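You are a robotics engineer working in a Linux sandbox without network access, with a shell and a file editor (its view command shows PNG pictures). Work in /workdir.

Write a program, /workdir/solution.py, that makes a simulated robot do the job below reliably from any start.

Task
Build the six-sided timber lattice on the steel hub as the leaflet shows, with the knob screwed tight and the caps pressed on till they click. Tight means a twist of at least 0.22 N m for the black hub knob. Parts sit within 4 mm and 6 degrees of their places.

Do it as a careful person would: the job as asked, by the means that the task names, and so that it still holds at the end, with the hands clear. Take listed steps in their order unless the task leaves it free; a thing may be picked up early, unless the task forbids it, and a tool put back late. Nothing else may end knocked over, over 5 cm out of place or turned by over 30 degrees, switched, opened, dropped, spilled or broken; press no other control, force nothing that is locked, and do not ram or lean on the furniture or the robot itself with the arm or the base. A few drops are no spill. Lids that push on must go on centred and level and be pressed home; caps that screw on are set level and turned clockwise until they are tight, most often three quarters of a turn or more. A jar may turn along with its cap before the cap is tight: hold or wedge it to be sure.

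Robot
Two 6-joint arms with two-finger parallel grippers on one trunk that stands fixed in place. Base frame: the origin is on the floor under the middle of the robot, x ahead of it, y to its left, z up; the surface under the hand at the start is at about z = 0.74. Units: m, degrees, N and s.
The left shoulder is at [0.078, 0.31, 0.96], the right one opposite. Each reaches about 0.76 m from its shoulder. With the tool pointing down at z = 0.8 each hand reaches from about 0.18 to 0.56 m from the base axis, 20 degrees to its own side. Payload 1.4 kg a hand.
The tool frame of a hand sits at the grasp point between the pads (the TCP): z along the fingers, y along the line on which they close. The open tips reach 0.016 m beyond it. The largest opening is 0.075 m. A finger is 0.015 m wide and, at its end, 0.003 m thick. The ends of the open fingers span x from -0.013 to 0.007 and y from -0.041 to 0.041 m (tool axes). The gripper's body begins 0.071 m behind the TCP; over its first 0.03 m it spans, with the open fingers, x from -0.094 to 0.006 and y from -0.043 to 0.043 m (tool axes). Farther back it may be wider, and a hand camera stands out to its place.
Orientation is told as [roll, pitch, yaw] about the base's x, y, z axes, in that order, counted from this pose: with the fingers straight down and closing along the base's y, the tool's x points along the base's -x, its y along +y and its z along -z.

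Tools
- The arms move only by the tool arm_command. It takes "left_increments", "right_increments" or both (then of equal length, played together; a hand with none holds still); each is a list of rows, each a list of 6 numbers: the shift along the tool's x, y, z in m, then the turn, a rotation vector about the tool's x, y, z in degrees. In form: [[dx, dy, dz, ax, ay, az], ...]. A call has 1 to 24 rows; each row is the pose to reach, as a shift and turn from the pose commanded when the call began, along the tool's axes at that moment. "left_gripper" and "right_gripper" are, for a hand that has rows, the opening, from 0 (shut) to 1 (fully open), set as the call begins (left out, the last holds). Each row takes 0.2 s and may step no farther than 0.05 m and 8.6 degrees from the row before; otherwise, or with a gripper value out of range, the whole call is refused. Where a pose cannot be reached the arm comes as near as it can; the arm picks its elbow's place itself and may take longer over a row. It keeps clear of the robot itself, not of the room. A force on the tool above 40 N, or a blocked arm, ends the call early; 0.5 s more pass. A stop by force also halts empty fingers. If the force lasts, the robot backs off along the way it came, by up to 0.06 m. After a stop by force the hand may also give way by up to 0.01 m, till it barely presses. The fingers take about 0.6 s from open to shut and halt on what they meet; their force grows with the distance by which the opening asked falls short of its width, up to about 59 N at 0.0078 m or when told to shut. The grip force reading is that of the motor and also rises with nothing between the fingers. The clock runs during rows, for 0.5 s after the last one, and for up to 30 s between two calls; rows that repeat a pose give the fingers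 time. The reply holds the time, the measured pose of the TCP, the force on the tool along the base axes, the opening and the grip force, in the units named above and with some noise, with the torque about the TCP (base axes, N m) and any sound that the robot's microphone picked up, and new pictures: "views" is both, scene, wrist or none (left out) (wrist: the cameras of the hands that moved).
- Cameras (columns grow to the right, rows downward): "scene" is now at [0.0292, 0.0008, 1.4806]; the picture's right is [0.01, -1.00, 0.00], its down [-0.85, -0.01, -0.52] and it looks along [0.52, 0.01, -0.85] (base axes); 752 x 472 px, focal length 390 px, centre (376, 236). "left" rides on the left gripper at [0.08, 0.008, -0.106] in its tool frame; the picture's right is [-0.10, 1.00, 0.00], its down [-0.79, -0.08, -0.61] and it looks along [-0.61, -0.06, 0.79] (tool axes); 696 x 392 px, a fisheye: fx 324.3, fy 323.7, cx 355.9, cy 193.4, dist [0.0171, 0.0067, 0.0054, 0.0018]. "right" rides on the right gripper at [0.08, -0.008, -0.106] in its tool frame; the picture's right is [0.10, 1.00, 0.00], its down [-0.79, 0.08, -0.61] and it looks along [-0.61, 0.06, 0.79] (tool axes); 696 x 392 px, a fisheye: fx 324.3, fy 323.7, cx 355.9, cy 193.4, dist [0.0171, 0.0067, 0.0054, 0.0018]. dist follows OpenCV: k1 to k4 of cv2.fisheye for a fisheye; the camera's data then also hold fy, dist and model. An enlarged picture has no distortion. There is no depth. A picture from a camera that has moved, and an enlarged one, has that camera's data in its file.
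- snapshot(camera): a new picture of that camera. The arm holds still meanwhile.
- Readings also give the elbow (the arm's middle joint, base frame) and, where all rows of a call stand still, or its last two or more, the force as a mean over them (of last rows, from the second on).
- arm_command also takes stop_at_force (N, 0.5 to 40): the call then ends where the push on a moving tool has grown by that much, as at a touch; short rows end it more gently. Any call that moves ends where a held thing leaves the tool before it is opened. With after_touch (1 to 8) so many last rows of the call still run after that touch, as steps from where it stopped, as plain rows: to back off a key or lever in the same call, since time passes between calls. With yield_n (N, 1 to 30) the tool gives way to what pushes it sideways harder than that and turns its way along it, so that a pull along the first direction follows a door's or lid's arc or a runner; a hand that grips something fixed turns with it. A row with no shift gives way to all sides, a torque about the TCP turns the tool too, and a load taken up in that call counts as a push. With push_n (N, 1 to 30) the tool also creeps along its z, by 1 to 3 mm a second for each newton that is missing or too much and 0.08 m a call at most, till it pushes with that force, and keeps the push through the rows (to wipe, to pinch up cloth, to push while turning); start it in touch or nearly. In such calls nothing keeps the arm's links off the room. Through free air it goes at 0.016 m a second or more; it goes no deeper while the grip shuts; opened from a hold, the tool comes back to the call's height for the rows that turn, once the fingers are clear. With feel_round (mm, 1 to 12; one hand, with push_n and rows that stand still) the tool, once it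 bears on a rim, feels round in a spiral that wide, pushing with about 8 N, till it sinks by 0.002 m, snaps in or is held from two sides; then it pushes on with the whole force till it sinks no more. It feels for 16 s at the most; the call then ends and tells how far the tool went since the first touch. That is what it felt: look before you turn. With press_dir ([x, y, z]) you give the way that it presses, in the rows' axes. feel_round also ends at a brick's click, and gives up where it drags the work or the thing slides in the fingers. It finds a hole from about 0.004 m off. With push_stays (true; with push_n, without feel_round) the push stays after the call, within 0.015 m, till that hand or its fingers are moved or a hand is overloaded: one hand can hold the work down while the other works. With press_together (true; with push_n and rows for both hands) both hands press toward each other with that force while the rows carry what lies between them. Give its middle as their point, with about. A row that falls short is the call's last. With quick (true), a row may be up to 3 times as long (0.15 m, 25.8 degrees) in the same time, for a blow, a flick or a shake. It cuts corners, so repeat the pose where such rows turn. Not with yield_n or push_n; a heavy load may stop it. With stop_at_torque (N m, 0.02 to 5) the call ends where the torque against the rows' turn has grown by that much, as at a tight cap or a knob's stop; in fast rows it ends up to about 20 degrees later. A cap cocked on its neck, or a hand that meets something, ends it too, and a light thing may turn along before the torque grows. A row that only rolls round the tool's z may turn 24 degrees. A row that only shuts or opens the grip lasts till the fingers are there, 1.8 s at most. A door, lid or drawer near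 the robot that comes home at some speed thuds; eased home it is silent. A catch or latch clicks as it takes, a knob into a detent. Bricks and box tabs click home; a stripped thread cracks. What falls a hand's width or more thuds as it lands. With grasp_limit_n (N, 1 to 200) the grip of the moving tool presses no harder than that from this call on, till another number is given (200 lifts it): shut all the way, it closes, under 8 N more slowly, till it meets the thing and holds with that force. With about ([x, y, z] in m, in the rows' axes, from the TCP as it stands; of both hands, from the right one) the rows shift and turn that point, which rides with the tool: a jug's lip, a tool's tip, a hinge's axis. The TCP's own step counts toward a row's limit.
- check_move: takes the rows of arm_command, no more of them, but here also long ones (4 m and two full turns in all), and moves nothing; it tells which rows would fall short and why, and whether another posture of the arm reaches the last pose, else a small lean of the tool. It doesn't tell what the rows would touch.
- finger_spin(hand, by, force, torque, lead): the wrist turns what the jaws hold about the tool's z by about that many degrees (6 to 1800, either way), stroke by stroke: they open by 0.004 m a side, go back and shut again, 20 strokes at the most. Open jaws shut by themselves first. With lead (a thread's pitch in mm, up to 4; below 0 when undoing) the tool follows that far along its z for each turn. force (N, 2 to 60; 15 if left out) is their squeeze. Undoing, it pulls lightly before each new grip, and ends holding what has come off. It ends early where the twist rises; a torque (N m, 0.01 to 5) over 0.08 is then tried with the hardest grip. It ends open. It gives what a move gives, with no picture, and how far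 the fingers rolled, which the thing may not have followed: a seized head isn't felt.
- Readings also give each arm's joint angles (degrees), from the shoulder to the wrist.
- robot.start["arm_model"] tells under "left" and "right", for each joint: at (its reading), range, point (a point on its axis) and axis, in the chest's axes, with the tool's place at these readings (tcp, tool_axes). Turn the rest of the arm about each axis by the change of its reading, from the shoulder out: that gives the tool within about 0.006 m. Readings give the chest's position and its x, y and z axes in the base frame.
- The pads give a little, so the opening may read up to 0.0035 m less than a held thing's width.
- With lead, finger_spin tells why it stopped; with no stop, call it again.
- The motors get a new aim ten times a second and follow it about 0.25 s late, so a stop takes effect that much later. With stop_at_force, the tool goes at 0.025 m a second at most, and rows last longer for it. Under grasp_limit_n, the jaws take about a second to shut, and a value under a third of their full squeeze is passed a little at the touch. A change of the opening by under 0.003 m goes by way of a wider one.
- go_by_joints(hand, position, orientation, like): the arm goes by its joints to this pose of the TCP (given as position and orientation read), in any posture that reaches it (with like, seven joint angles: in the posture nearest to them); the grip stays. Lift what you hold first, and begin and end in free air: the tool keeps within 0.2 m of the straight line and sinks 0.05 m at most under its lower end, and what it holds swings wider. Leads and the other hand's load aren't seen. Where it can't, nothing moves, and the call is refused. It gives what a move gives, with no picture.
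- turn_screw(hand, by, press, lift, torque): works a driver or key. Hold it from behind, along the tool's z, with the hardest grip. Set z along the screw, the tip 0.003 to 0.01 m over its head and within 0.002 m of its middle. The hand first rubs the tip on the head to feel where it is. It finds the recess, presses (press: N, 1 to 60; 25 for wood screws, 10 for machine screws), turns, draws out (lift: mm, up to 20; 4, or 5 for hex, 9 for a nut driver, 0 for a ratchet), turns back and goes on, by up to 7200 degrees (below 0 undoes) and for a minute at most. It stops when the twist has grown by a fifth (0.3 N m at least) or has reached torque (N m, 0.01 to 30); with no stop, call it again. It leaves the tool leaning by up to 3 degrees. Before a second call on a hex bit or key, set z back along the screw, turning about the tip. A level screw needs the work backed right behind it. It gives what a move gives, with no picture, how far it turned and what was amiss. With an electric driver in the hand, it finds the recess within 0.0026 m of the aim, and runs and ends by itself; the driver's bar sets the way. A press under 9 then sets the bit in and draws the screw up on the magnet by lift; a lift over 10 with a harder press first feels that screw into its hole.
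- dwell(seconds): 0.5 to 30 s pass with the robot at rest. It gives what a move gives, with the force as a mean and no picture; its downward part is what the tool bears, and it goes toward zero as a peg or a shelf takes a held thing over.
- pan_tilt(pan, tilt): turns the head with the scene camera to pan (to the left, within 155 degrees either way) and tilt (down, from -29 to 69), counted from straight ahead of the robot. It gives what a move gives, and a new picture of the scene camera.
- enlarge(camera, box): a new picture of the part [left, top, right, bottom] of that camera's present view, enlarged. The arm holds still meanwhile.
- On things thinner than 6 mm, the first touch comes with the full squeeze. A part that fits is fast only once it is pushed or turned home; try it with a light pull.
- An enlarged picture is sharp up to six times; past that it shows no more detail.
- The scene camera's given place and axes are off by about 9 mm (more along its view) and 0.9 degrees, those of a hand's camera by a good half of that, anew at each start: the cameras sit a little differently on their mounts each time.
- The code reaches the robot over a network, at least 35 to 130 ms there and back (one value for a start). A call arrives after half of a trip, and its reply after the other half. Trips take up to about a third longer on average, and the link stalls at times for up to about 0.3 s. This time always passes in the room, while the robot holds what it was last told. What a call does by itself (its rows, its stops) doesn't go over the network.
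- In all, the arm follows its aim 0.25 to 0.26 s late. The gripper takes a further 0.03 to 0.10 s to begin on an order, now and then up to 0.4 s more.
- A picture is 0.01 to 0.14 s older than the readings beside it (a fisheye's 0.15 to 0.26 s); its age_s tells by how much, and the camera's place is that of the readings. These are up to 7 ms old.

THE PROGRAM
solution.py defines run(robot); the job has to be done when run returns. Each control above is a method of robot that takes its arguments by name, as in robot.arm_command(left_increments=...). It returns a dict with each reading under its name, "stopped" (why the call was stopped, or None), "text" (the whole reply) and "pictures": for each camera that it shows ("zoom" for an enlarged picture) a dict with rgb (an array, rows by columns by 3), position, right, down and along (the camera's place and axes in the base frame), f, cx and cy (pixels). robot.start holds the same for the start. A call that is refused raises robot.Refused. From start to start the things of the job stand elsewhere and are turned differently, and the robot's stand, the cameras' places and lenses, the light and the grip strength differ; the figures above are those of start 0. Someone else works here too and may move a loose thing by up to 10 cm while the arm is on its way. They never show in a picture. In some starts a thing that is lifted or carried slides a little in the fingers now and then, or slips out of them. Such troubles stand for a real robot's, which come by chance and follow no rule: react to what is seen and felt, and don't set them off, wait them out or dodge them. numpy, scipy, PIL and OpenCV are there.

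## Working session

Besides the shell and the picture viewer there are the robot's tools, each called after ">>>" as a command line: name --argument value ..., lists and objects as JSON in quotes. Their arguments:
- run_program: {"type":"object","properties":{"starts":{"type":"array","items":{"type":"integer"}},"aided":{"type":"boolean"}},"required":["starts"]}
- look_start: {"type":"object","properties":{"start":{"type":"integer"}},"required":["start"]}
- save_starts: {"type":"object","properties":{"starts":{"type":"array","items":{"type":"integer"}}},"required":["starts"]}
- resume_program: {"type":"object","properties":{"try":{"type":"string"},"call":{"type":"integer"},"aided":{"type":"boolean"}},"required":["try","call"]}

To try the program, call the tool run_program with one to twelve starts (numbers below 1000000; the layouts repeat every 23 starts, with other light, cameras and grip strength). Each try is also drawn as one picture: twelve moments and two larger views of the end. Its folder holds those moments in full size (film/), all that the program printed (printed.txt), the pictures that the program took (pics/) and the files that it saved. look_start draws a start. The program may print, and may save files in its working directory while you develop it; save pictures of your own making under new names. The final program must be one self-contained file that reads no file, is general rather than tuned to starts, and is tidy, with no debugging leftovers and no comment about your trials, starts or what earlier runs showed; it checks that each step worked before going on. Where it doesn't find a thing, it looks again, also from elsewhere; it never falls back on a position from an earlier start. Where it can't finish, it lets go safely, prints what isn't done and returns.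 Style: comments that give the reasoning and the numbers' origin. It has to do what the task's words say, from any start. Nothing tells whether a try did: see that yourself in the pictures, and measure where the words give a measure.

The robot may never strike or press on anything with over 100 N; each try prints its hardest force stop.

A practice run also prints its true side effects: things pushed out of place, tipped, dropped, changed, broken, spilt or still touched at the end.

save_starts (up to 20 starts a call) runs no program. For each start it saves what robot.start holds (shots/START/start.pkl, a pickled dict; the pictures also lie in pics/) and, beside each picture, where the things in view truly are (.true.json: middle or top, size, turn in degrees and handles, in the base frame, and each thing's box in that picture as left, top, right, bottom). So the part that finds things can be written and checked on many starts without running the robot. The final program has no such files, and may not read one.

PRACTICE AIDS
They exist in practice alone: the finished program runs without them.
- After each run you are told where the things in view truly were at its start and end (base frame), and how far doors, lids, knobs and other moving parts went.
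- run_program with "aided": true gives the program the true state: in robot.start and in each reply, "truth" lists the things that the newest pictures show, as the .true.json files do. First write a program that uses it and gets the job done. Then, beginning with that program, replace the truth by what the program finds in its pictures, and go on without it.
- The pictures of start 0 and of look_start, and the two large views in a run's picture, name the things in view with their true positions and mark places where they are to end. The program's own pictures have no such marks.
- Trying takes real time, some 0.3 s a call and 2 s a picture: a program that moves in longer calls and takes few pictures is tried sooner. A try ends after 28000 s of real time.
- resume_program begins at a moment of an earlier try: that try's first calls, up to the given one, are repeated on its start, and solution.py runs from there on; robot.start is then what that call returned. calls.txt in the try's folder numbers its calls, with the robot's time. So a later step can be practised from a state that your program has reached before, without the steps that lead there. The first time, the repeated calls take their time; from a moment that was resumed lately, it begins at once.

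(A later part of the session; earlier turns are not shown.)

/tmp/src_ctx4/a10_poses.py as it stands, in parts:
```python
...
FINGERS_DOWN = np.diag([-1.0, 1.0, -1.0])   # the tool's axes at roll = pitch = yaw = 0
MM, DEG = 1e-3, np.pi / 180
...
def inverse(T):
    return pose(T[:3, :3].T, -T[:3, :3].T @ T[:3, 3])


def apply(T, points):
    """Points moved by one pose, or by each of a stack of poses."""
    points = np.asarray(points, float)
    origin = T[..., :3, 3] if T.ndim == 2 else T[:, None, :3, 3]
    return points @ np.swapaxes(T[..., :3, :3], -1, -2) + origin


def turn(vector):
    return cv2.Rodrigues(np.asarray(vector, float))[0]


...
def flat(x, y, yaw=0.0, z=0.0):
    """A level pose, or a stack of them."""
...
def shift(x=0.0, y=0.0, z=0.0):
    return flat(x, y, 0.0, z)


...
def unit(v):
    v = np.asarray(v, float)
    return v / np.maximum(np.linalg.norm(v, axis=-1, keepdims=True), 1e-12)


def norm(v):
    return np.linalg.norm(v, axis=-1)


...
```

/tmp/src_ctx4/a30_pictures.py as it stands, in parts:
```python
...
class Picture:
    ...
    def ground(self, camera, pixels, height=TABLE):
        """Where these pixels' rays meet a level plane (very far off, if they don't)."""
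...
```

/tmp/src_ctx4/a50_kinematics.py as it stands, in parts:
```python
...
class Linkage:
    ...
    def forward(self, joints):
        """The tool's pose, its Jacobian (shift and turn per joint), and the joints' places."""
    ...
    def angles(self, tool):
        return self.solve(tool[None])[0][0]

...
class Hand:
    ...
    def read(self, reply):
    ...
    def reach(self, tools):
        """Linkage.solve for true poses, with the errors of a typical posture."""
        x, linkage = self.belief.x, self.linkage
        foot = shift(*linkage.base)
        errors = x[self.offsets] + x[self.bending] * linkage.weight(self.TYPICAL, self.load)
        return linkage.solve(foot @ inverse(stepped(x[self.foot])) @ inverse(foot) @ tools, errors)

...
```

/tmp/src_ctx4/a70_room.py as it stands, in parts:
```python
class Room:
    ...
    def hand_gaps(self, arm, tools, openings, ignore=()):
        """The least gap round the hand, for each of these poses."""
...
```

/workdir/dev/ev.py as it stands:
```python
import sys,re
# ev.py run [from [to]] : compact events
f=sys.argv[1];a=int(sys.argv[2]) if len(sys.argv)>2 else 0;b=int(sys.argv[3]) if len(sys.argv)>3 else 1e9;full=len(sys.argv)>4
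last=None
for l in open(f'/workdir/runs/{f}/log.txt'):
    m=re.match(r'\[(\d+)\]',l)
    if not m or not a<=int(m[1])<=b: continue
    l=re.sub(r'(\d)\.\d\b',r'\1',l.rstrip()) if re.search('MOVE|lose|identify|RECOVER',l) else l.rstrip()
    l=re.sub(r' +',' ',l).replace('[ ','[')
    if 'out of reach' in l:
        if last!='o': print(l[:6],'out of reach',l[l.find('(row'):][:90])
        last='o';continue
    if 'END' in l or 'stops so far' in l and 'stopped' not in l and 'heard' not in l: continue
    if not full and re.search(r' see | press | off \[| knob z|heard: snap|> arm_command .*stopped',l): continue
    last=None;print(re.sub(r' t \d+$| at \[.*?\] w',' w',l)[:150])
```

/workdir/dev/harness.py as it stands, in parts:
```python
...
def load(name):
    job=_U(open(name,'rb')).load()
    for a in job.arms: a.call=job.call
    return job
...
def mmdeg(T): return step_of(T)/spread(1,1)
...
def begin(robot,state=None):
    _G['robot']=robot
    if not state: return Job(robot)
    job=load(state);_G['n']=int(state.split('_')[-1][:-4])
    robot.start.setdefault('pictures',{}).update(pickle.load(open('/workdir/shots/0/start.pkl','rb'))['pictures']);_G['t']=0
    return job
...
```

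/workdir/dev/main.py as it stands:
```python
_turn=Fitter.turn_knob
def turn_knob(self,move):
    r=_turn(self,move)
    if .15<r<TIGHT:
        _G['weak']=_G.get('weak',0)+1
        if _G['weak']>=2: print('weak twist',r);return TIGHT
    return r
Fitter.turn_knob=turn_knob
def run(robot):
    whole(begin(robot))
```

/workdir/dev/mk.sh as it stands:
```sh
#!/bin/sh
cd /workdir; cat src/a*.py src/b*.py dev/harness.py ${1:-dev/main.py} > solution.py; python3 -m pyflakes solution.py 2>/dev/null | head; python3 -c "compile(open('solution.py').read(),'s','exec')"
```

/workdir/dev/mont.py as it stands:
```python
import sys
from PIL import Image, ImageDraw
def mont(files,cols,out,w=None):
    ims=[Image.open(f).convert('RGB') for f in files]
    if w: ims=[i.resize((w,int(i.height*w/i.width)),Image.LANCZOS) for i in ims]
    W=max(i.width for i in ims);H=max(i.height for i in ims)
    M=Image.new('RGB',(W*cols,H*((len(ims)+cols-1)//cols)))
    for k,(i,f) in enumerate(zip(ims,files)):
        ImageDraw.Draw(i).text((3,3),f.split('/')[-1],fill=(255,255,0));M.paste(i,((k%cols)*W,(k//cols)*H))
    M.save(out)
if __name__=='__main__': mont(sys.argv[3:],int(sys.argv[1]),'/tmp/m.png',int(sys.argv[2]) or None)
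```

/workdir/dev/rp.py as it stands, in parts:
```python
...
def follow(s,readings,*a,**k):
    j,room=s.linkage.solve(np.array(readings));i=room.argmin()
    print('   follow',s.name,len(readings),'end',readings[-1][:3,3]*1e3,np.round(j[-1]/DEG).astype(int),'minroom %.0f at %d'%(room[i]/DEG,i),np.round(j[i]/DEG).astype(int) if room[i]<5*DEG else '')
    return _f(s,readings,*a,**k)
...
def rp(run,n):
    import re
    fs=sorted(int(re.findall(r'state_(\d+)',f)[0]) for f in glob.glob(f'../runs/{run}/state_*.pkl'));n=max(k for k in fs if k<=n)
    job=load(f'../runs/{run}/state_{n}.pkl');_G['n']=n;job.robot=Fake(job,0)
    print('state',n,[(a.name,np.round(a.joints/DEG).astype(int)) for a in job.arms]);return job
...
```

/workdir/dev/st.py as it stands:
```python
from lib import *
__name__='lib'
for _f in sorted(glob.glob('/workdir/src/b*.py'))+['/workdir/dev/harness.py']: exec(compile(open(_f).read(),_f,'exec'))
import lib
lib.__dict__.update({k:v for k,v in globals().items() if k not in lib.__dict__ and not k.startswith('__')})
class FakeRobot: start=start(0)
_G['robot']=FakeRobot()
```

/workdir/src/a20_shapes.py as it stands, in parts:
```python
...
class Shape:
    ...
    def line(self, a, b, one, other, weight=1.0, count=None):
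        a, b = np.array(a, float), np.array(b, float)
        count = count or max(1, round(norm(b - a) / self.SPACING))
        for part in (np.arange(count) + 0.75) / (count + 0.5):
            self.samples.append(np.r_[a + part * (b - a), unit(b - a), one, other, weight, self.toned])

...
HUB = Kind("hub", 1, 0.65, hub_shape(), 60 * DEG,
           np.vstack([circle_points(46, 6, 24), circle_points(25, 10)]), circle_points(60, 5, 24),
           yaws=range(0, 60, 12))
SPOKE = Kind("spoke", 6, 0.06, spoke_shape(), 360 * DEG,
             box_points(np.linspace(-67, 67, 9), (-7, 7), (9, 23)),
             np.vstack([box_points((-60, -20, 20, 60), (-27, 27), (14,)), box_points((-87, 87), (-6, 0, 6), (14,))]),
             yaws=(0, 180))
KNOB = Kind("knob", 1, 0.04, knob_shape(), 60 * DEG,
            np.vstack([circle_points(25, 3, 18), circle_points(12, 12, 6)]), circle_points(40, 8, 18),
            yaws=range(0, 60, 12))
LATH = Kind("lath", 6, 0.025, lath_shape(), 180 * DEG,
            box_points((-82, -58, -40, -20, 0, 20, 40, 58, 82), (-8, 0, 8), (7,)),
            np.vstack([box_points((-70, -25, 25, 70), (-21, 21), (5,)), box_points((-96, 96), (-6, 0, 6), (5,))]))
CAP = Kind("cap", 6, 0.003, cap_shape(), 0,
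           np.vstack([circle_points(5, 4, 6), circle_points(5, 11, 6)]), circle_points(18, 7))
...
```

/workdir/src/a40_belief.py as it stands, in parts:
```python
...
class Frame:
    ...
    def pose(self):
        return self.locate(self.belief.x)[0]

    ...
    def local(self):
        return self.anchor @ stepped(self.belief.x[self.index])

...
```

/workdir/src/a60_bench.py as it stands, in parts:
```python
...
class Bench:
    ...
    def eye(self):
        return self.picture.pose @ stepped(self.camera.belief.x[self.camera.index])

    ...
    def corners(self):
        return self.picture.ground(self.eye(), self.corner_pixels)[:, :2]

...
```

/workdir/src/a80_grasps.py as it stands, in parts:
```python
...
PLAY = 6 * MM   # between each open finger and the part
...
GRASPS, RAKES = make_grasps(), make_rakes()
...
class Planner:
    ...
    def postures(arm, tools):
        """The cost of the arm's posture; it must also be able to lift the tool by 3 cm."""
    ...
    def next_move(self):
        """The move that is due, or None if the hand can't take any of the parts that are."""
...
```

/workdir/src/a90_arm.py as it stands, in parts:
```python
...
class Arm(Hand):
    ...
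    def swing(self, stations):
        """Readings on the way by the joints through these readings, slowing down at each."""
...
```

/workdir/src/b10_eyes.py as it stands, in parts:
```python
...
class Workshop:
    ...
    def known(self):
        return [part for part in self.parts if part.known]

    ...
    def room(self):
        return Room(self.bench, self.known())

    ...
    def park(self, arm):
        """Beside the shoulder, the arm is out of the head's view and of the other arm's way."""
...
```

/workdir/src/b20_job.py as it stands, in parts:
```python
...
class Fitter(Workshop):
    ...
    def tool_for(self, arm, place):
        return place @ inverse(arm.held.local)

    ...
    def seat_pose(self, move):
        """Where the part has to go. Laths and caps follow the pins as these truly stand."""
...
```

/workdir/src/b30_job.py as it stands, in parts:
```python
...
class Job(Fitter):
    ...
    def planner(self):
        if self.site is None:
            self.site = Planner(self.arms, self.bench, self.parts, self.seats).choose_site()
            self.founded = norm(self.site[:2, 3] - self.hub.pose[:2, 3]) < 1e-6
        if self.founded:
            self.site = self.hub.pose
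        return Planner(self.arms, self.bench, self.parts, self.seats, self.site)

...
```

```bash
cd /workdir; python3 dev/ev.py 022_start3 215 300 1 | cut -c1-150 | grep -v "identify cap\|identify lath"| head -60; python3 dev/ev.py 022_start9 248 275 1 | cut -c1-150
```

```text
[215] see k79 l86 | arm [-0.3 0.4 -0.3] hub [-0.0 -0.0] 0.5s
[220] see K56 h85 s83 s87 s82 s84 s86 s89 l90 c75 l87 | arm [-3.3 -3.3 -1.9] hub [3.7 5.1] held [-0.7 -0.0 -1.4 0.5 -1.8 -0.4] 2.2s
[222] see K63 s83 s66 s66 s100 s86 s92 l91 l64 l66 | arm [-1.1 -1.9 0.8] hub [-2.6 -2.2] held [0.1 -0.1 -0.6 -0.2 0.0 -0.0] 1.3s
[225] lined off [0.1 6.1 15.0 1.4 0.1 0.0] F [-5.9 -4.7 -1.8] op 37.2
[227] press 4 0 dz 6.0 F [5.8 5.9 5.0]
[228] press 5 0.006 dz 5.7 F [-1.2 -0.9 4.7]
[229] press 10 0.006 dz 3.9 F [-0.6 -2.0 9.7]
[230] see K65 h86 s88 s92 s91 s76 s88 l92 l71 l76 | arm [2.6 1.1 1.3] hub [-0.5 -1.2] held [0.1 -0.0 -0.7 -0.2 0.2 0.1] 1.1s
[232]  out of reach (row 5: joint 4 at its end (1 is at the shoulder); short by 0.009 m and 1.0 degrees)
[232] see K70 h84 s52 s64 s65 s62 s57 s68 l83 l70 l81 | arm [0.6 1.1 0.6] hub [-3.9 -5.1] held [0.2 -0.1 -0.8 -0.2 0.3 -0.0] 2.5s
[234] see K76 s99 s90 s74 s90 s93 l90 l88 l85 | arm [-0.2 -0.5 0.8] hub [3.7 5.3] held [0.2 -0.0 -0.5 -0.1 0.1 0.0] 2.2s
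[237] lined off [-2.2 -21.0 8.9 -4.8 0.3 0.2] F [-2.1 -3.1 -0.5] op 37.2
[239] press 4 0 dz -6.7 F [-2.1 -1.4 3.0]
[240] see K76 l89 l82 l89 | arm [-1.0 -0.2 0.5] hub [0.5 0.2] held [0.1 0.0 -0.3 -0.0 0.0 0.0] 2.4s
[240] slid off [-5.0 -21.2 2.9 -4.8 0.6 0.8] F [-1.1 0.1 0.1] op 37.2
[241] press 10.0 0 dz 0.4 F [-9.3 -10.6 10.6]
[242] knob z 30.4 stroke 20 twist 0.00 [0 9] F [2.7 4.8 6.5] hub [400.6 102.4 -40.3]
[246] see l89 l80 h57 s52 s85 s72 s96 s79 | arm [1.2 0.1 -0.6] hub [9.2 8.9] 2.3s
[247] see h55 s76 s87 s72 s92 l91 l80 | arm [0.3 0.3 0.1] hub [0.1 -0.0] 1.4s
[247] after off [0.0 0.0 0.4 0.0 0.0 -17.5] F [-3.3 -2.8 -1.3] op 51.4
[247] MOVE knob 7 left seat 0 from [409 111 767] lean 0 tilt 0 w 41 cost 0 w
[251] see h72 s89 s80 s87 s88 c69 l85 | arm [0.1 1.1 0.1] hub [0.6 -1.1] 1.5s
[251] SETBACK a knob isn't where it was
[251] RECOVER knob held False op 53 at [410 110 767]
[257] ROUND step 3 missing [] hub [410.4 110.2 -39.0] skews [-1.6 -1.6 1.1 1.2 0.8 -1.4]
[257] MOVE knob 7 left seat 0 from [410 110 767] lean 0 tilt 0 w 41 cost 0 w
[259] see h72 s83 s83 s81 s92 c71 l82 | arm [-0.5 0.1 -0.5] hub [0.4 0.1] 1.1s
[259] SETBACK a knob isn't where it was
[259] RECOVER knob held False op 53 at [410 110 767]
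[265] ROUND step 3 missing [] hub [410.7 110.3 -39.0] skews [-1.7 -1.7 1.1 1.3 0.8 -1.5]
[265] MOVE knob 7 left seat 0 from [410 110 767] lean 0 tilt 0 w 41 cost 0 w
[267] see h77 s84 s84 s81 s96 c79 l87 | arm [0.1 0.8 0.1] hub [0.0 -0.3] 1.0s
[267] SETBACK a knob isn't where it was
[267] RECOVER knob held False op 53 at [410 110 767]
[273] lose knob 7 [410 110 767]
[275] see h54 s80 s75 s98 s73 c78 l91 l94 | arm [-0.1 0.2 -0.4] hub [0.1 0.2] 1.5s
[276] see s86 s94 s87 c74 c76 c78 l79 | arm [-0.0 -0.7 0.5] hub [0.1 0.1] 0.8s
[277] see s83 s89 s85 l81 l93 l91 | arm [-0.7 0.0 0.0] hub [0.1 0.0] 0.8s
[281] see s82 s87 s84 l81 l79 c89 c76 | arm [2.3 1.1 0.5] hub [-0.2 0.1] 0.8s
[282] see | arm [0.0 0.0 0.0] hub [0.0 0.0] 0.3s
[282] ROUND step 3 missing [(7, 'knob')] hub [410.8 110.5 -39.1] skews [-1.8 -1.7 1.1 1.4 0.8 -1.5]
[282] SETBACK no part for step 3 can be taken
[287] see h54 s84 s74 s93 s76 c82 l93 l93 | arm [-0.3 0.2 -1.0] hub [0.1 0.0] 1.6s
[288] see s79 s96 s87 c81 c80 c82 l80 | arm [-0.0 0.1 0.3] hub [0.0 -0.0] 1.2s
[289] see s79 s82 s89 l80 l91 l95 | arm [-0.5 0.3 0.2] hub [0.1 -0.0] 0.8s
[293] see s85 s83 s74 l81 l85 c93 c88 | arm [1.2 0.5 0.1] hub [-0.1 0.1] 0.9s
[294] see | arm [0.0 0.0 0.0] hub [0.0 0.0] 0.4s
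[294] ROUND step 3 missing [(7, 'knob')] hub [410.9 110.5 -39.1] skews [-1.8 -1.7 1.1 1.4 0.8 -1.5]
[294] SETBACK no part for step 3 can be taken
[299] see h56 s84 s69 s94 s68 c78 l93 l92 | arm [0.3 0.5 -0.2] hub [-0.1 -0.1] 1.4s
[300] see s82 s96 h53 s89 c73 c81 c72 l81 | arm [-0.1 -0.5 0.2] hub [0.1 0.0] 1.0s
[250] ROUND step 3 missing [] hub [379.2 -59.9 39.9] skews [0.3 0.3 0.3 -0.1 0.0 0.3]
[250] MOVE knob 7 right to [376 -607] from [502 -648 740] lean 0 tilt 24 w 41 cost 2 w
[251] see k85 l85 l84 | arm [1.4 0.4 -0.1] hub [0.0 -0.0] 0.4s
[252] see l77 l80 l84 | arm [-0.5 0.9 -0.7] hub [-0.0 -0.0] 0.8s
[252] lose knob 7 [502 -648 740]
[252] SETBACK a knob isn't where it was
[252] RECOVER knob held False op 53 at [502 -648 740]
[259] identify knob True [574 -684] [572 -683 740 0 0 23]
[259] ROUND step 3 missing [] hub [379.1 -59.9 39.9] skews [0.3 0.3 0.3 -0.1 0.1 0.3]
[259] MOVE knob 7 right to [376 -607] from [572 -683 740] lean 0 tilt 36 w 41 cost 5 w
[260] see | arm [0.0 0.0 0.0] hub [0.0 0.0] 0.6s
[260] lose knob 7 [572 -683 740]
[260] SETBACK a knob isn't where it was
[260] RECOVER knob held False op 53 at [572 -683 740]
[267] identify knob True [574 -684] [572 -683 740 0 0 23]
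[267] ROUND step 3 missing [] hub [379.2 -59.9 39.8] skews [0.3 0.3 0.3 -0.1 0.1 0.3]
[267] MOVE knob 7 right to [388 -587] from [572 -683 740] lean 0 tilt 46 w 41 cost 8 w
[268] see k74 | arm [-0.2 0.2 0.3] hub [-0.1 -0.0] 0.2s
[269] see k90 | arm [0.1 -0.1 0.5] hub [0.0 -0.0] 0.3s
[273] see K87 l86 l90 l85 l70 | arm [0.2 0.2 0.7] hub [0.0 -0.0] held [-0.1 -1.6 0.2 -0.4 0.3 0.1] 0.9s
```

```bash
cd /workdir/dev; R=../runs/022_start3; python3 mont.py 2 696 $R/s0220.jpg $R/s0222.jpg $R/s0234.jpg $R/s0240.jpg $R/s0251.jpg ../runs/022_start9/s0260.jpg; cd ..; python3 dev/ev.py 022_start3 0 221 | cut -c1-150 | grep -v identify
```

```text
[35] ROUND step 2 missing [] hub [433.9 223.0 -9.5] skews []
[35] MOVE lath 9 left to [236 -160] from [422 -25 740] lean 0 tilt 12 w 24 cost 1 w
[46] MOVE lath 12 left to [235 577] from [300 -10 740] lean 0 tilt 0 w 24 cost 2 w
[59] MOVE lath 13 left to [609 363] from [544 -43 740] lean 0 tilt 36 w 24 cost 3 w
[71] MOVE hub 0 left to [400 100] from [434 222 740] lean 0 tilt 0 w 8 cost 0 w
[81] MOVE spoke 2 left seat 2 from [258 131 740] lean 0 tilt 0 w 22 cost 0 w
[98] MOVE spoke 5 left seat 0 from [328 484 740] lean 0 tilt 12 w 22 cost 0 w
[118] MOVE spoke 1 left seat 4 from [250 380 740] lean 0 tilt 0 w 22 cost 0 w
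[139] MOVE spoke 6 left seat 3 from [539 605 740] lean 0 tilt 24 w 22 cost 1 w
[157] MOVE spoke 4 left to [292 359] from [572 143 740] lean 0 tilt 24 w 8 cost 6 w
[168] MOVE spoke 4 left seat 5 from [291 359 740] lean 0 tilt 0 w 22 cost 0 w
[188] MOVE spoke 3 left seat 1 from [476 377 740] lean 0 tilt 0 w 22 cost 0 w
[212] ROUND step 3 missing [] hub [399.7 100.2 -40.3] skews [-0.2 0.0 0.1 -0.0 0.1 0.5]
[212] MOVE knob 7 right seat 0 from [503 -353 740] lean 0 tilt 0 w 41 cost 1 w
```

View /tmp/m.png

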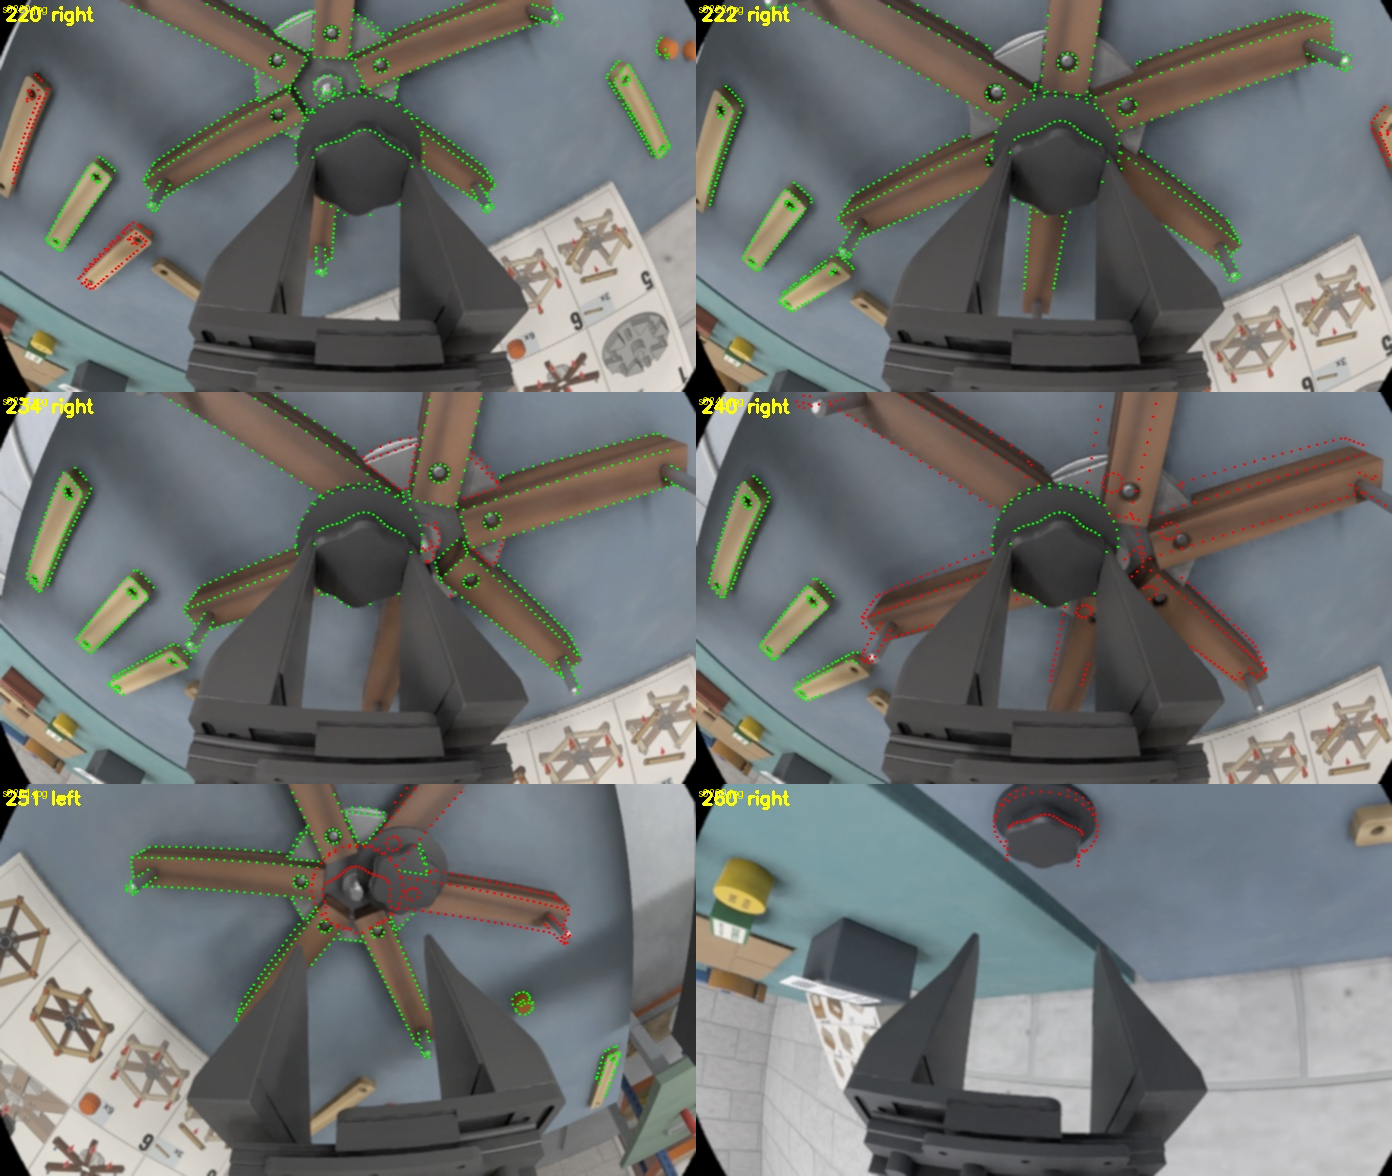

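```bash
cd /workdir/dev; cat > t1.py <<'E'
exec(open('rp.py').read())
for run,n in (('022_start10',269),('022_start10',612),('022_start1',579),('022_start1',667),('022_start9',260),('022_start9',252)):
    job=rp(run,n);m=job.move;arm=m.arm
    tool=m.part.pose@m.grasp if not arm.held else job.tool_for(arm,job.seat_pose(m))
    j,r=arm.reach(np.array([tool,shift(z=.03)@tool]));print('  ',arm.name,m.part.kind.name,'want',np.round(j[0]/DEG),r/DEG,'off',mmdeg(inverse(tool)@arm.pose),'F',arm.force,'cmd-read',mmdeg(inverse(arm.reading)@arm.command))
job=rp('022_start3',212);m=job.planner().next_move();tool=job.hub.pose@m.seat.local@m.turn@m.grasp
j,r=m.arm.reach(np.array([tool,shift(z=.015)@tool,shift(z=.03)@tool]));print(j/DEG,r/DEG,m.cost)
E
python3 t1.py 2>&1 | tail -18; cd ..;  python3 dev/ev.py 022_start1 543 582 1 | cut -c1-130;  python3 dev/ev.py 022_start10 263 270 1 | cut -c1-130
```

```text
state 269 [('left', array([-74,  12,  86,  79,  91, -12])), ('right', array([ -9,  77,  26,  77,  88, -65]))]
   right knob want [ -9.0  78.0  29.0  77.0  88.0 -65.0] [ 6.9 -0.4] off [ -3.7  -9.7 -15.1   2.4  -0.8  -0.2] F [4.0 0.2 6.0] cmd-read [ 2.5  5.7  8.7 -1.4  0.5  0.2]
state 612 [('left', array([-42,  44,  96,  37,  92, -16])), ('right', array([-74,  14,  85,  85,  88, -12]))]
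   left lath want [-42.0  44.0  96.0  38.0  91.0 -16.0] [50.5 45.4] off [ 2.7  3.6 -0.2 -0.2 -0.1 -0.6] F [ 1.9  2.3 -0.3] cmd-read [-1.5 -2.4  0.1  0.2  0.1  0.4]
state 579 [('left', array([-32, -26, 148,  58,  90,  44])), ('right', array([57, 43, 80, 46, 91, 21]))]
   right lath want [57.0 46.0 82.0 42.0 91.0 21.0] [46.4 41.1] off [ -5.5   0.8 -28.9   0.0  -0.4  -0.2] F [ 1.3  1.5 -0.4] cmd-read [-0.6  0.1 -1.6 -0.1 -0.0  0.1]
state 667 [('left', array([  5, -10, 162,  24,  87, 109])), ('right', array([-75,  12,  86,  82,  91, -11]))]
   left cap want [-48.0  24.0 132.0  19.0  92.0 -32.0] [43.4 45.1] off [  62.8 -255.8  -35.2    1.9    4.1  -88.1] F [ 0.5 -1.0 -0.2] cmd-read [-165.6  -31.4   12.2   -4.0   -3.7   52.8]
state 260 [('left', array([-74,  12,  87,  83,  90, -17])), ('right', array([-37,  66,  40,  36,  91,  -4]))]
   right knob want [-37.0  71.0  47.0  25.0  91.0  -4.0] [25.0 23.0] off [-38.2   1.1 -54.2  -0.1   0.3  -0.0] F [ 5.2 -3.0  0.2] cmd-read [-1.8 -0.8 -1.4  0.1 -0.2  0.0]
state 252 [('left', array([-74,  12,  87,  83,  90, -17])), ('right', array([-39,  58,  61,  36,  90,  -4]))]
   right knob want [-39.0  61.0  63.0  31.0  91.0  -5.0] [40.9 38.9] off [-11.6  -0.6 -27.0  -0.1   0.1   0.1] F [-0.3 -0.2  0.1] cmd-read [ 0.1  0.5  0.0  0.1  0.0 -0.1]
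state 212 [('left', array([-74,  12,  86,  84,  89, -16])), ('right', array([-77,  12,  85,  80,  90, -16]))]
[[46.1 69.0 39.2 69.1 88.6 87.5]
 [46.0 68.4 36.9 72.0 88.6 87.5]
 [46.0 68.2 33.9 75.2 88.6 87.5]] [17.4 15.1 12.1] 1.7642558060856017
[543] see l99 s71 s75 l97 k75 h89 s88 s99 l68 | arm [0.2 0.2 -0.5] hub [0.0 -0.2] 1.3s
[543] after off [0.4 0.4 0.0 0.0 0.1 0.0] F [0.9 1.2 0.6] op 36.9
[543] MOVE lath 12 right seat 1 from [560 -165 740] lean 0 tilt 12 w 24 cost 0 w
[544]  out of reach (row 1: the arm would meet the robot's body; short by 0.043 m and 2.0 degrees)
[545] see l89 s65 s75 k87 s90 l93 s95 l88 l86 c74 | arm [-0.6 0.5 -2.1] hub [0.0 0.3] 1.2s
[546] see l91 s73 k82 s94 l98 l81 l83 c75 | arm [0.1 -0.9 0.7] hub [-0.1 -0.1] 1.0s
[552] see L88 s96 s94 k74 l92 h92 s85 s92 s91 c68 c76 | arm [0.5 0.2 1.2] hub [-0.2 0.0] held [-0.5 0.0 -0.4 -0.3 -0.1 -0.0] 1.0s
[554] see L85 s94 s99 k75 l98 h76 s95 s90 s95 c76 c63 | arm [-1.7 -0.2 -1.7] hub [0.2 0.0] held [-0.1 -0.0 0.0 -0.0 0.0 -0.0] 1.3s
[557] lined off [-1.2 0.1 22.8 0.1 0.1 0.1] F [-3.0 -5.6 0.2] op 22.9
[559] press 4 0 dz 0.0 F [-0.3 0.3 4.8]
[560] see L56 s90 k74 l86 s91 s94 s94 s98 c77 c80 | arm [0.6 -0.7 0.8] hub [-0.0 0.1] held [-0.0 -0.0 -0.0 -0.1 -0.2 -0.0] 1.3s
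[562] see L75 s97 s79 l95 k82 h78 s94 s92 s84 c78 c75 | arm [0.2 -1.3 0.1] hub [-0.0 0.2] held [0.1 -0.0 -0.0 -0.2 -0.1 -0.0] 1.3s
[564] see L86 s95 s99 k79 l95 h86 s89 s91 s98 c81 c80 | arm [-0.5 0.9 -0.1] hub [0.0 -0.2] held [0.0 -0.0 0.1 -0.1 -0.0 -0.0] 1.6s
[565] lined off [0.5 0.3 24.3 0.0 -0.1 -0.0] F [-0.1 1.7 -0.7] op 22.9
[567] press 4 0 dz 1.4 F [-0.6 -0.5 3.7]
[568] see L55 s56 s86 k80 l90 s94 s97 s95 s97 c72 c76 | arm [-0.3 0.2 0.4] hub [0.0 -0.0] held [-0.0 -0.0 0.1 -0.1 -0.3 0.0] 1.6s
[570] see L75 s95 s83 l90 k79 h84 s97 s93 s75 c77 c77 | arm [0.5 -0.8 -0.1] hub [-0.1 0.1] held [0.1 -0.0 -0.0 -0.1 -0.2 -0.0] 1.6
[572] see L82 s94 s98 k79 l95 h85 s96 s95 s97 c64 c76 | arm [-0.1 -0.1 -0.2] hub [0.0 0.0] held [0.0 -0.0 0.0 -0.1 -0.1 -0.0] 1.8s
[575] lined off [-0.3 -0.7 23.2 -0.0 0.2 -0.0] F [-0.4 -1.7 -0.8] op 22.9
[577] press 4 0 dz 1.3 F [-0.6 -0.8 3.7]
[578] see L53 s65 s88 k74 l97 s90 s96 s95 s91 c82 c79 | arm [-0.3 0.4 0.4] hub [0.1 -0.1] held [-0.0 -0.0 0.0 -0.0 -0.3 0.0] 1.3s
[579] SETBACK a lath doesn't go onto its pin
[579] RECOVER lath held True op 22 at [294 76 807]
[582] see L94 l86 s86 s86 s94 k80 s84 s95 s95 l85 | arm [-0.7 0.7 0.8] hub [0.1 0.1] held [0.0 -0.0 0.1 0.0 -0.1 -0.0] 1.5s
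[263] ROUND step 3 missing [] hub [372.3 -60.1 -19.7] skews [-0.2 -0.1 -0.2 -0.1 0.2 -0.0]
[263] MOVE knob 7 right seat 0 from [545 -403 740] lean 0 tilt 0 w 41 cost 2 w
[265] see s88 s87 h62 s91 s81 k66 l80 l81 l91 | arm [-3.6 0.8 -1.4] hub [-0.2 0.1] 1.5s
[266] see s50 s65 k68 s85 h66 s74 s70 l74 | arm [-0.6 0.4 -0.9] hub [3.2 -8.8] 2.1s
[269] SETBACK the fingers don't get down beside a knob
[269] RECOVER knob held False op 52 at [546 -403 740]
```

```bash
cd /workdir; cat > dev/m1.py <<'E'
def run(robot):
    job=begin(robot);arm=job.arms[1]
    job.park(job.arms[0]);L=arm.linkage
    print('straight at q3',np.angle(L.fore/L.upper)/DEG,L.signs,abs(L.upper),abs(L.fore))
    def rep(tag,T,r):
        print(tag,'want',L.angles(T)/DEG,'got',arm.joints/DEG,'ik(read)-got',(L.angles(arm.reading)-arm.joints)/DEG,'err',(arm.reading-T)[:3,3]*1e3,'F',arm.force,'fk-read',(L.forward(arm.joints)[0]-arm.reading)[:3,3]*1e3,[l for l in r['text'].split('\n') if not l.startswith(('time','left_','right_','chest','head pan'))])
    def at(r,z): return flat(L.base[0]+r*np.cos(-.2),L.base[1]+r*np.sin(-.2),50*DEG,z)@pose(FINGERS_DOWN)
    arm.follow(arm.swing([arm.reading,at(.4,.9),at(.44,.82)]))
    for r,z in((.46,.82),(.48,.82),(.49,.82),(.5,.82),(.5,.80),(.505,.82),(.505,.79),(.505,.79),(.51,.82),(.51,.79),(.51,.79),(.515,.82),(.5,.80),(.5,.8),(.53,.82),(.49,.8),(.49,.8),(.46,.8)):
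        T=at(r,z);rep('%.3f %.2f'%(r,z),T,arm.follow(line(arm.reading,T,.012)))
E
sh dev/mk.sh dev/m1.py
```

```text
(no output)
```

>>> run_program --starts '[10]'

```text
start 10: the program ran to its end; ended at 42 s after 21 calls; force stops 0; side effects: none; picture: runs/023_start10/film.png
truly, at the start (base frame, m): steel hub middle [0.517, 0.082, 0.76], turned 87.0 degrees; dark spoke middle [0.291, 0.262, 0.77], turned -85.0 degrees; dark spoke middle [0.372, 0.303, 0.77], turned 103.0 degrees; dark spoke middle [0.504, 0.494, 0.77], turned -27.0 degrees; dark spoke middle [0.719, 0.432, 0.77], turned 91.0 degrees; dark spoke middle [0.497, 0.301, 0.77], turned 29.0 degrees; dark spoke middle [0.637, 0.248, 0.77], turned 83.0 degrees; pale lath middle [0.389, -0.047, 0.745], turned 71.0 degrees; pale lath middle [0.315, -0.256, 0.745], turned 98.0 degrees; pale lath middle [0.579, -0.125, 0.745], turned -64.0 degrees; pale lath middle [0.309, 0.016, 0.745], turned 88.0 degrees; pale lath middle [0.47, -0.289, 0.745], turned -144.0 degrees; pale lath middle [0.67, -0.327, 0.745], turned 117.0 degrees; orange pin cap middle [0.371, 0.155, 0.748], turned -110.0 degrees; orange pin cap middle [0.456, 0.181, 0.748], turned -157.0 degrees; orange pin cap middle [0.345, 0.458, 0.748], turned 111.0 degrees
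truly, at the end (base frame, m): steel hub middle [0.517, 0.082, 0.76], turned 87.0 degrees; dark spoke middle [0.291, 0.262, 0.77], turned -85.0 degrees; dark spoke middle [0.372, 0.303, 0.77], turned 103.0 degrees; dark spoke middle [0.504, 0.494, 0.77], turned -27.0 degrees; dark spoke middle [0.719, 0.432, 0.77], turned 91.0 degrees; dark spoke middle [0.497, 0.301, 0.77], turned 29.0 degrees; dark spoke middle [0.637, 0.248, 0.77], turned 83.0 degrees; pale lath middle [0.389, -0.047, 0.745], turned 71.0 degrees; pale lath middle [0.315, -0.256, 0.745], turned 98.0 degrees; pale lath middle [0.579, -0.125, 0.745], turned -64.0 degrees; pale lath middle [0.309, 0.016, 0.745], turned 88.0 degrees; pale lath middle [0.47, -0.289, 0.745], turned -144.0 degrees; pale lath middle [0.67, -0.327, 0.745], turned 117.0 degrees; orange pin cap middle [0.371, 0.155, 0.748], turned -110.0 degrees; orange pin cap middle [0.456, 0.181, 0.748], turned -157.0 degrees; orange pin cap middle [0.345, 0.458, 0.748], turned 111.0 degrees

0.510 0.79 want [ -7.3  82.2  13.7  84.1  90.0 -57.3] got [ -7.2  79.6  17.2  81.8  90.0 -57.0] ik(read)-got [ 0.0  0.2 -0.3  0.1 -0.1 -0.1] err [3.5 0.7 7.0] F [-3.2  0.2  0.7] fk-read [-0.1 -0.4  0.5] ["right joints allow a turn about the tool's z of: [0.0, 0.0]"]
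0.515 0.82 want [ -7.3  79.0  13.7  87.2  90.0 -57.3] got [ -7.4  78.5  17.1  82.6  89.9 -57.1] ik(read)-got [-0.0  1.6 -3.4  1.7  0.1 -0.0] err [ -1.4  -0.6 -12.2] F [-4.2  1.2  2.1] fk-read [-0.3  0.3 -0.3] ['right hand out of reach, approached as far as the arm can: row 1 (row 1: joint 4 at its end (1 is at the shoulder); short by 0.008 m and 0.0 degrees)', "right joints allow a turn about the tool's z of: [0.0, 0.0]"]
0.500 0.80 want [ -7.2  71.4  33.2  75.4  90.0 -57.2] got [ -7.3  67.7  43.7  68.8  90.0 -57.3] ik(read)-got [-0.0  0.1 -0.1  0.1 -0.0 -0.0] err [ -9.0   0.4 -13.7] F [-9.2  0.1 -0.9] fk-read [-0.1 -0.2  0.2] ["right joints allow a turn about the tool's z of: [30.0, -60.0]"]
0.500 0.80 want [ -7.2  71.4  33.2  75.4  90.0 -57.2] got [ -7.4  70.5  37.9  72.1  90.0 -57.3] ik(read)-got [ 0.0  0.1 -0.1  0.1  0.0  0.0] err [ -4.4  -1.1 -12.3] F [ 4.6 -1.7 -0.4] fk-read [-0.2 -0.1  0.0] ["right joints allow a turn about the tool's z of: [20.0, -60.0]"]
0.530 0.82 want [ -7.4  79.3  13.7  86.9  90.0 -57.4] got [ -7.4  81.6  15.4  85.0  90.1 -57.3] ik(read)-got [-0.0  0.8 -1.7  0.9 -0.1 -0.0] err [-28.8   3.8 -30.9] F [-1.6  0.2  0.6] fk-read [-0.1 -0.1 -0.0] ['right hand out of reach, approached as far as the arm can: row 2 (row 2: joint 4 at its end (1 is at the shoulder); short by 0.007 m and 0.0 degrees)', "right joints allow a turn about the tool's z of: [0.0, 0.0]"]
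0.490 0.80 want [ -7.1  66.2  43.5  70.3  90.0 -57.1] got [ -7.2  59.4  56.0  60.5  90.3 -57.3] ik(read)-got [ 0.0  0.1 -0.3  0.1 -0.0 -0.0] err [-0.6 -1.3  2.5] F [-8.5  1.3  4.1] fk-read [-0.5 -0.3 -0.1] ["right joints allow a turn about the tool's z of: [180.0, -60.0]"]
0.490 0.80 want [ -7.1  66.2  43.5  70.3  90.0 -57.1] got [ -7.1  65.2  49.6  66.9  90.0 -57.0] ik(read)-got [-0.0  0.1 -0.2  0.2  0.0 -0.0] err [-12.5   1.7 -17.0] F [ 7.2 -1.7 -1.1] fk-read [ 0.1 -0.0  0.0] ["right joints allow a turn about the tool's z of: [180.0, -60.0]"]
0.460 0.80 want [ -6.9  56.2  62.9  60.9  90.0 -56.9] got [ -6.7  56.3  65.7  59.3  90.1 -56.8] ik(read)-got [ 0.0  0.1 -0.3  0.2 -0.0  0.0] err [ -8.3   2.2 -11.8] F [-7.3  0.7 -0.6] fk-read [-0.3 -0.4 -0.2] ["right joints allow a turn about the tool's z of: [180.0, -60.0]"]
```

```bash
cd /workdir; head -10 runs/023_start10/printed.txt | sed 's/ik(read).*err/err/; s/fk-read.*\] \[/[/' | cut -c1-200; cat runs/023_start10/calls.txt | tr '\n' ';' | cut -c1-600
```

```text
straight at q3 -13.743139115835536 [1.0 1.0 1.0 1.0 1.0 1.0] 0.26403283985935805 0.25222344169641403
0.460 0.82 want [ -6.9  54.8  60.8  64.4  90.0 -56.9] got [ -6.8  55.0  60.2  64.8  90.1 -56.8] err [ 1.3 -0.2  1.2] F [6.2 0.0 0.1] ["right joints allow a turn about the tool's z of: [180.0, -60.0]"]
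0.480 0.82 want [ -7.0  61.3  48.4  70.2  90.0 -57.0] got [ -6.9  61.0  48.9  70.0  89.9 -56.9] err [0.1 1.4 1.0] F [ 3.3 -0.2 -0.2] ["right joints allow a turn about the tool's z of: [180.0, -60.0]"]
0.490 0.82 want [ -7.1  65.6  40.2  74.2  90.0 -57.1] got [ -7.2  65.2  40.3  74.1  89.9 -57.2] err [ 1.1 -0.7  2.1] F [ 8.5 -1.6 -0.6] ["right joints allow a turn about the tool's z of: [30.0, -60.0]
0.500 0.82 want [ -7.2  71.8  27.8  80.3  90.0 -57.2] got [ -7.2  72.1  27.7  80.6  89.9 -57.3] err [-1.1  0.8 -1.6] F [-7.7  1.8 -0.5] ["right joints allow a turn about the tool's z of: [10.0, -60.0]
0.500 0.80 want [ -7.2  71.4  33.2  75.4  90.0 -57.2] got [ -7.4  71.0  34.0  74.7  89.9 -57.1] err [ 0.2 -1.1 -0.2] F [-0.9  0.2  1.0] ["right joints allow a turn about the tool's z of: [10.0, -60.0]
0.505 0.82 want [ -7.3  78.8  13.7  87.4  90.0 -57.3] got [ -7.4  76.5  16.3  85.8  90.1 -57.4] err [ 2.8 -2.3  8.8] F [ 0.8  1.0 -0.6] ["right joints allow a turn about the tool's z of: [0.0, -60.0]"
0.505 0.79 want [ -7.3  75.2  28.0  76.9  90.0 -57.3] got [ -7.2  76.1  27.8  77.6  90.0 -57.1] err [-5.1  1.4 -7.2] F [ 2.3 -0.5 -1.2] ["right joints allow a turn about the tool's z of: [0.0, -60.0]"
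0.505 0.79 want [ -7.3  75.2  28.0  76.9  90.0 -57.3] got [ -7.2  75.4  27.3  77.1  90.1 -57.3] err [1.7 0.3 0.8] F [ 3.8 -0.7  0.0] ["right joints allow a turn about the tool's z of: [0.0, -60.0]"]
0.510 0.82 want [ -7.3  78.9  13.7  87.3  90.0 -57.3] got [ -7.4  76.4  16.0  85.4  90.0 -57.1] err [ 0.2 -1.2 10.6] F [-2.6 -0.2  0.6] ['right hand out of reach, approached as far as the arm can: row
1 4.7 s arm_command;2 10.2 s arm_command;3 11.9 s arm_command;4 13.5 s arm_command;5 15.1 s arm_command;6 16.8 s arm_command;7 18.4 s arm_command;8 20.0 s arm_command;9 21.9 s arm_command;10 23.9 s arm_command;11 25.4 s arm_command;12 27.2 s arm_command;13 29.3 s arm_command;14 30.9 s arm_command;15 31.8 s arm_command;16 33.4 s arm_command;17 35.1 s arm_command;18 36.3 s arm_command;19 38.1 s arm_command;20 39.7 s arm_command;21 41.6 s arm_command;
```

```bash
cd /workdir/dev; cat > t1.py <<'E'
from st import *
for s in range(12):
    E=[]
    for f in glob.glob(f'../runs/022_start{s}/state_*.pkl')[:25]:
        job=load(f)
        for a in job.arms:
            j=a.linkage.angles(a.reading);E.append(mmdeg(inverse(a.linkage.forward(j)[0])@a.reading))
    E=np.array(E);print(s,np.round(abs(E).max(0)*100).astype(int),np.round(np.median(abs(E),0)*100).astype(int))
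E
python3 t1.py; cat > t1.py <<'E'
exec(open('rp.py').read())
job=rp('022_start0',163);pl=job.planner()
for p in pl.loose:
    if p.kind is SPOKE:
        print(mmdeg(p.pose))
        for a in job.arms:
            for tb in (GRASPS[SPOKE],RAKES[SPOKE]):
                g=np.arange(len(tb.tools));tools=p.pose@tb.tools;r=a.reach(tools)[1];c=pl.postures(a,tools);ok=np.isfinite(c)
                print(a.name,'max room',r.max()/DEG,'n>2',(r>2*DEG).sum(),'postures ok',ok.sum())
                for i in np.flatnonzero(r>2*DEG)[:12]: print('   ',tb.tools[i][:3,3]*1e3,'tilt %.0f room %.0f'%(np.arccos(-tools[i][2,2])/DEG,r[i]/DEG),c[i],pl.room.hand_gaps(a,tools[i][None],tb.widths[i]+2*PLAY,[p])*1e3,pl.room.hand_gaps(a,tools[i][None],tb.widths[i],[p])*1e3)
print(job.bench.picture.ground(job.bench.eye(),job.bench.foot_pixels)*1e3)
E
python3 t1.py | tail -32
```

```text
0 [17 18  3  1  1  2] [5 5 1 0 1 2]
1 [18 24  4  1  0  2] [ 9 11  0  0  0  2]
2 [27 29 14  2  1  3] [10 15  0  0  0  3]
3 [19 20  2  1  1  2] [ 2 14  0  0  1  2]
4 [20 27 12  2  1  2] [ 6 11  0  0  0  2]
5 [21 15  6  1  1  2] [ 5 13  0  0  0  2]
6 [19 20  3  2  1  2] [ 1 11  0  1  0  2]
7 [26 20 13  2  1  2] [ 9 15  0  0  0  2]
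8 [20 20  3  1  1  3] [5 9 1 1 1 2]
9 [17 26  3  2  1  2] [ 7 12  0  1  0  2]
10 [26 22 17  2  1  3] [ 6 14  0  0  0  2]
11 [21 18  4  2  1  3] [7 4 0 0 0 2]
state 163 [('left', array([37, 41, 87, 16, 88, -4])), ('right', array([-73,  12,  86,  82,  94, -14]))]
[ 820.0  209.3  740.0   -0.0   -0.0 -145.6]
left max room 1.929473083522074 n>2 0 postures ok 0
left max room -23.567102885158388 n>2 0 postures ok 0
right max room -76.18839344373157 n>2 0 postures ok 0
right max room -93.36691625225187 n>2 0 postures ok 0
[[ 763.5 -301.8  740.0]
 [ 771.5  121.1  740.0]]
```

```bash
cd /workdir/dev; cat > t1.py <<'E'
from st import *
for s in range(12):
    fs=sorted(int(f.split('_')[-1][:-4]) for f in glob.glob(f'../runs/022_start{s}/state_*.pkl'));job=load(f'../runs/022_start{s}/state_{fs[0]}.pkl')
    rows=[]
    for p in job.known():
        d=min(norm(apply(p.pose,p.kind.shape.middle)[:2]-a.linkage.base[:2]) for a in job.arms)
        tb=GRASPS[p.kind];tools=(p.pose@p.kind.turns[:,None]@tb.tools).reshape(-1,4,4)
        best=-99
        for a in job.arms:
            u=unit((p.pose[:3,3]-a.linkage.base)*(1,1,0))
            for m in range(-60,101,4):
                if (a.reach(shift(*(u*m*MM))@tools)[1]>2*DEG).any(): best=max(best,m)
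        rows.append((best,p.kind.name,int(d*1e3)))
    c=job.bench.corners();print(s,sorted(rows)[:4],'bench x',int(c[:,0].min()*1e3),int(c[:,0].max()*1e3),'maxx',int(max(p.pose[0,3] for p in job.known())*1e3))
E
python3 t1.py
```

```text
0 [(-4, 'spoke', 765), (16, 'cap', 663), (16, 'cap', 663), (24, 'cap', 656)] bench x 274 986 maxx 820
1 [(100, 'cap', 171), (100, 'cap', 252), (100, 'cap', 357), (100, 'cap', 384)] bench x 176 889 maxx 702
2 [(36, 'spoke', 695), (100, 'cap', 185), (100, 'cap', 215), (100, 'cap', 377)] bench x 183 887 maxx 754
3 [(100, 'cap', 275), (100, 'cap', 343), (100, 'cap', 407), (100, 'cap', 461)] bench x 184 883 maxx 572
4 [(4, 'lath', 525), (16, 'lath', 513), (16, 'lath', 625), (48, 'cap', 633)] bench x 286 1013 maxx 736
5 [(56, 'lath', 479), (92, 'cap', 585), (96, 'spoke', 639), (100, 'cap', 318)] bench x 186 894 maxx 584
6 [(-32, 'lath', 614), (0, 'lath', 527), (80, 'cap', 599), (100, 'cap', 180)] bench x 180 901 maxx 669
7 [(40, 'lath', 512), (72, 'spoke', 627), (76, 'cap', 611), (76, 'knob', 609)] bench x 226 937 maxx 698
8 [(-28, 'lath', 671), (64, 'cap', 616), (96, 'lath', 445), (100, 'cap', 234)] bench x 222 942 maxx 721
9 [(-20, 'lath', 584), (-8, 'lath', 574), (-4, 'spoke', 697), (80, 'lath', 516)] bench x 232 939 maxx 757
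10 [(-4, 'lath', 608), (52, 'spoke', 662), (64, 'cap', 618), (72, 'lath', 546)] bench x 216 934 maxx 707
11 [(-40, 'lath', 580), (4, 'lath', 523), (20, 'cap', 651), (72, 'cap', 600)] bench x 186 899 maxx 708
```

```bash
cd /workdir/dev; cat > t1.py <<'E'
from st import *
im=np.full((520,1000,3),255,np.uint8);im2=im.copy();col={HUB:(0,0,0),SPOKE:(30,60,120),KNOB:(200,0,0),LATH:(0,180,0),CAP:(0,100,255)}
for s in range(12):
    fs=sorted(int(f.split('_')[-1][:-4]) for f in glob.glob(f'../runs/022_start{s}/state_*.pkl'));job=load(f'../runs/022_start{s}/state_{fs[0]}.pkl')
    c=job.bench.corners();c=c[np.argsort(c[:,0])];fr=c[:2].mean(0);bk=c[2:].mean(0);u=unit(bk-fr);v=np.array([-u[1],u[0]]);ft=job.bench.picture.ground(job.bench.eye(),job.bench.foot_pixels)[:,:2]
    print(s,'front',fr*1e3,'yaw %.1f'%(np.arctan2(u[1],u[0])/DEG),'w %.0f'%(norm(c[0]-c[1])*1e3))
    f=lambda p:(int(500-600*(p-fr)@v),int(480-600*(p-fr)@u));g=lambda p:(int(500-600*p[1]),int(570-600*p[0]))
    cv2.line(im,f(ft[0]),f(ft[1]),(150,150,150))
    for p in job.known(): cv2.circle(im,f(p.pose[:2,3]),4,col[p.kind],-1);cv2.circle(im2,g(p.pose[:2,3]),4,col[p.kind],-1)
for y in(.3,-.3): cv2.circle(im2,g((.06,y)),int(.68*600),(0,0,255))
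cv2.imwrite('/tmp/m.png',np.vstack([im[90:],im2[40:]]))
E
python3 t1.py
```

```text
0 front [275.9 -87.9] yaw 0.3 w 1205
1 front [180.3 117.3] yaw 0.2 w 1220
2 front [186.1 -23.9] yaw -0.4 w 1195
3 front [187.1 114.8] yaw -0.1 w 1202
4 front [289.3  19.4] yaw -0.6 w 1198
5 front [189.8 218.5] yaw 0.2 w 1212
6 front [182.8 114.3] yaw 0.0 w 1203
7 front [227.5 171.1] yaw -0.1 w 1204
8 front [231.2 -76.9] yaw 1.1 w 1206
9 front [ 235.1 -129.3] yaw -0.3 w 1201
10 front [224.1  21.3] yaw 0.7 w 1203
11 front [186.6  23.7] yaw -0.1 w 1208
```

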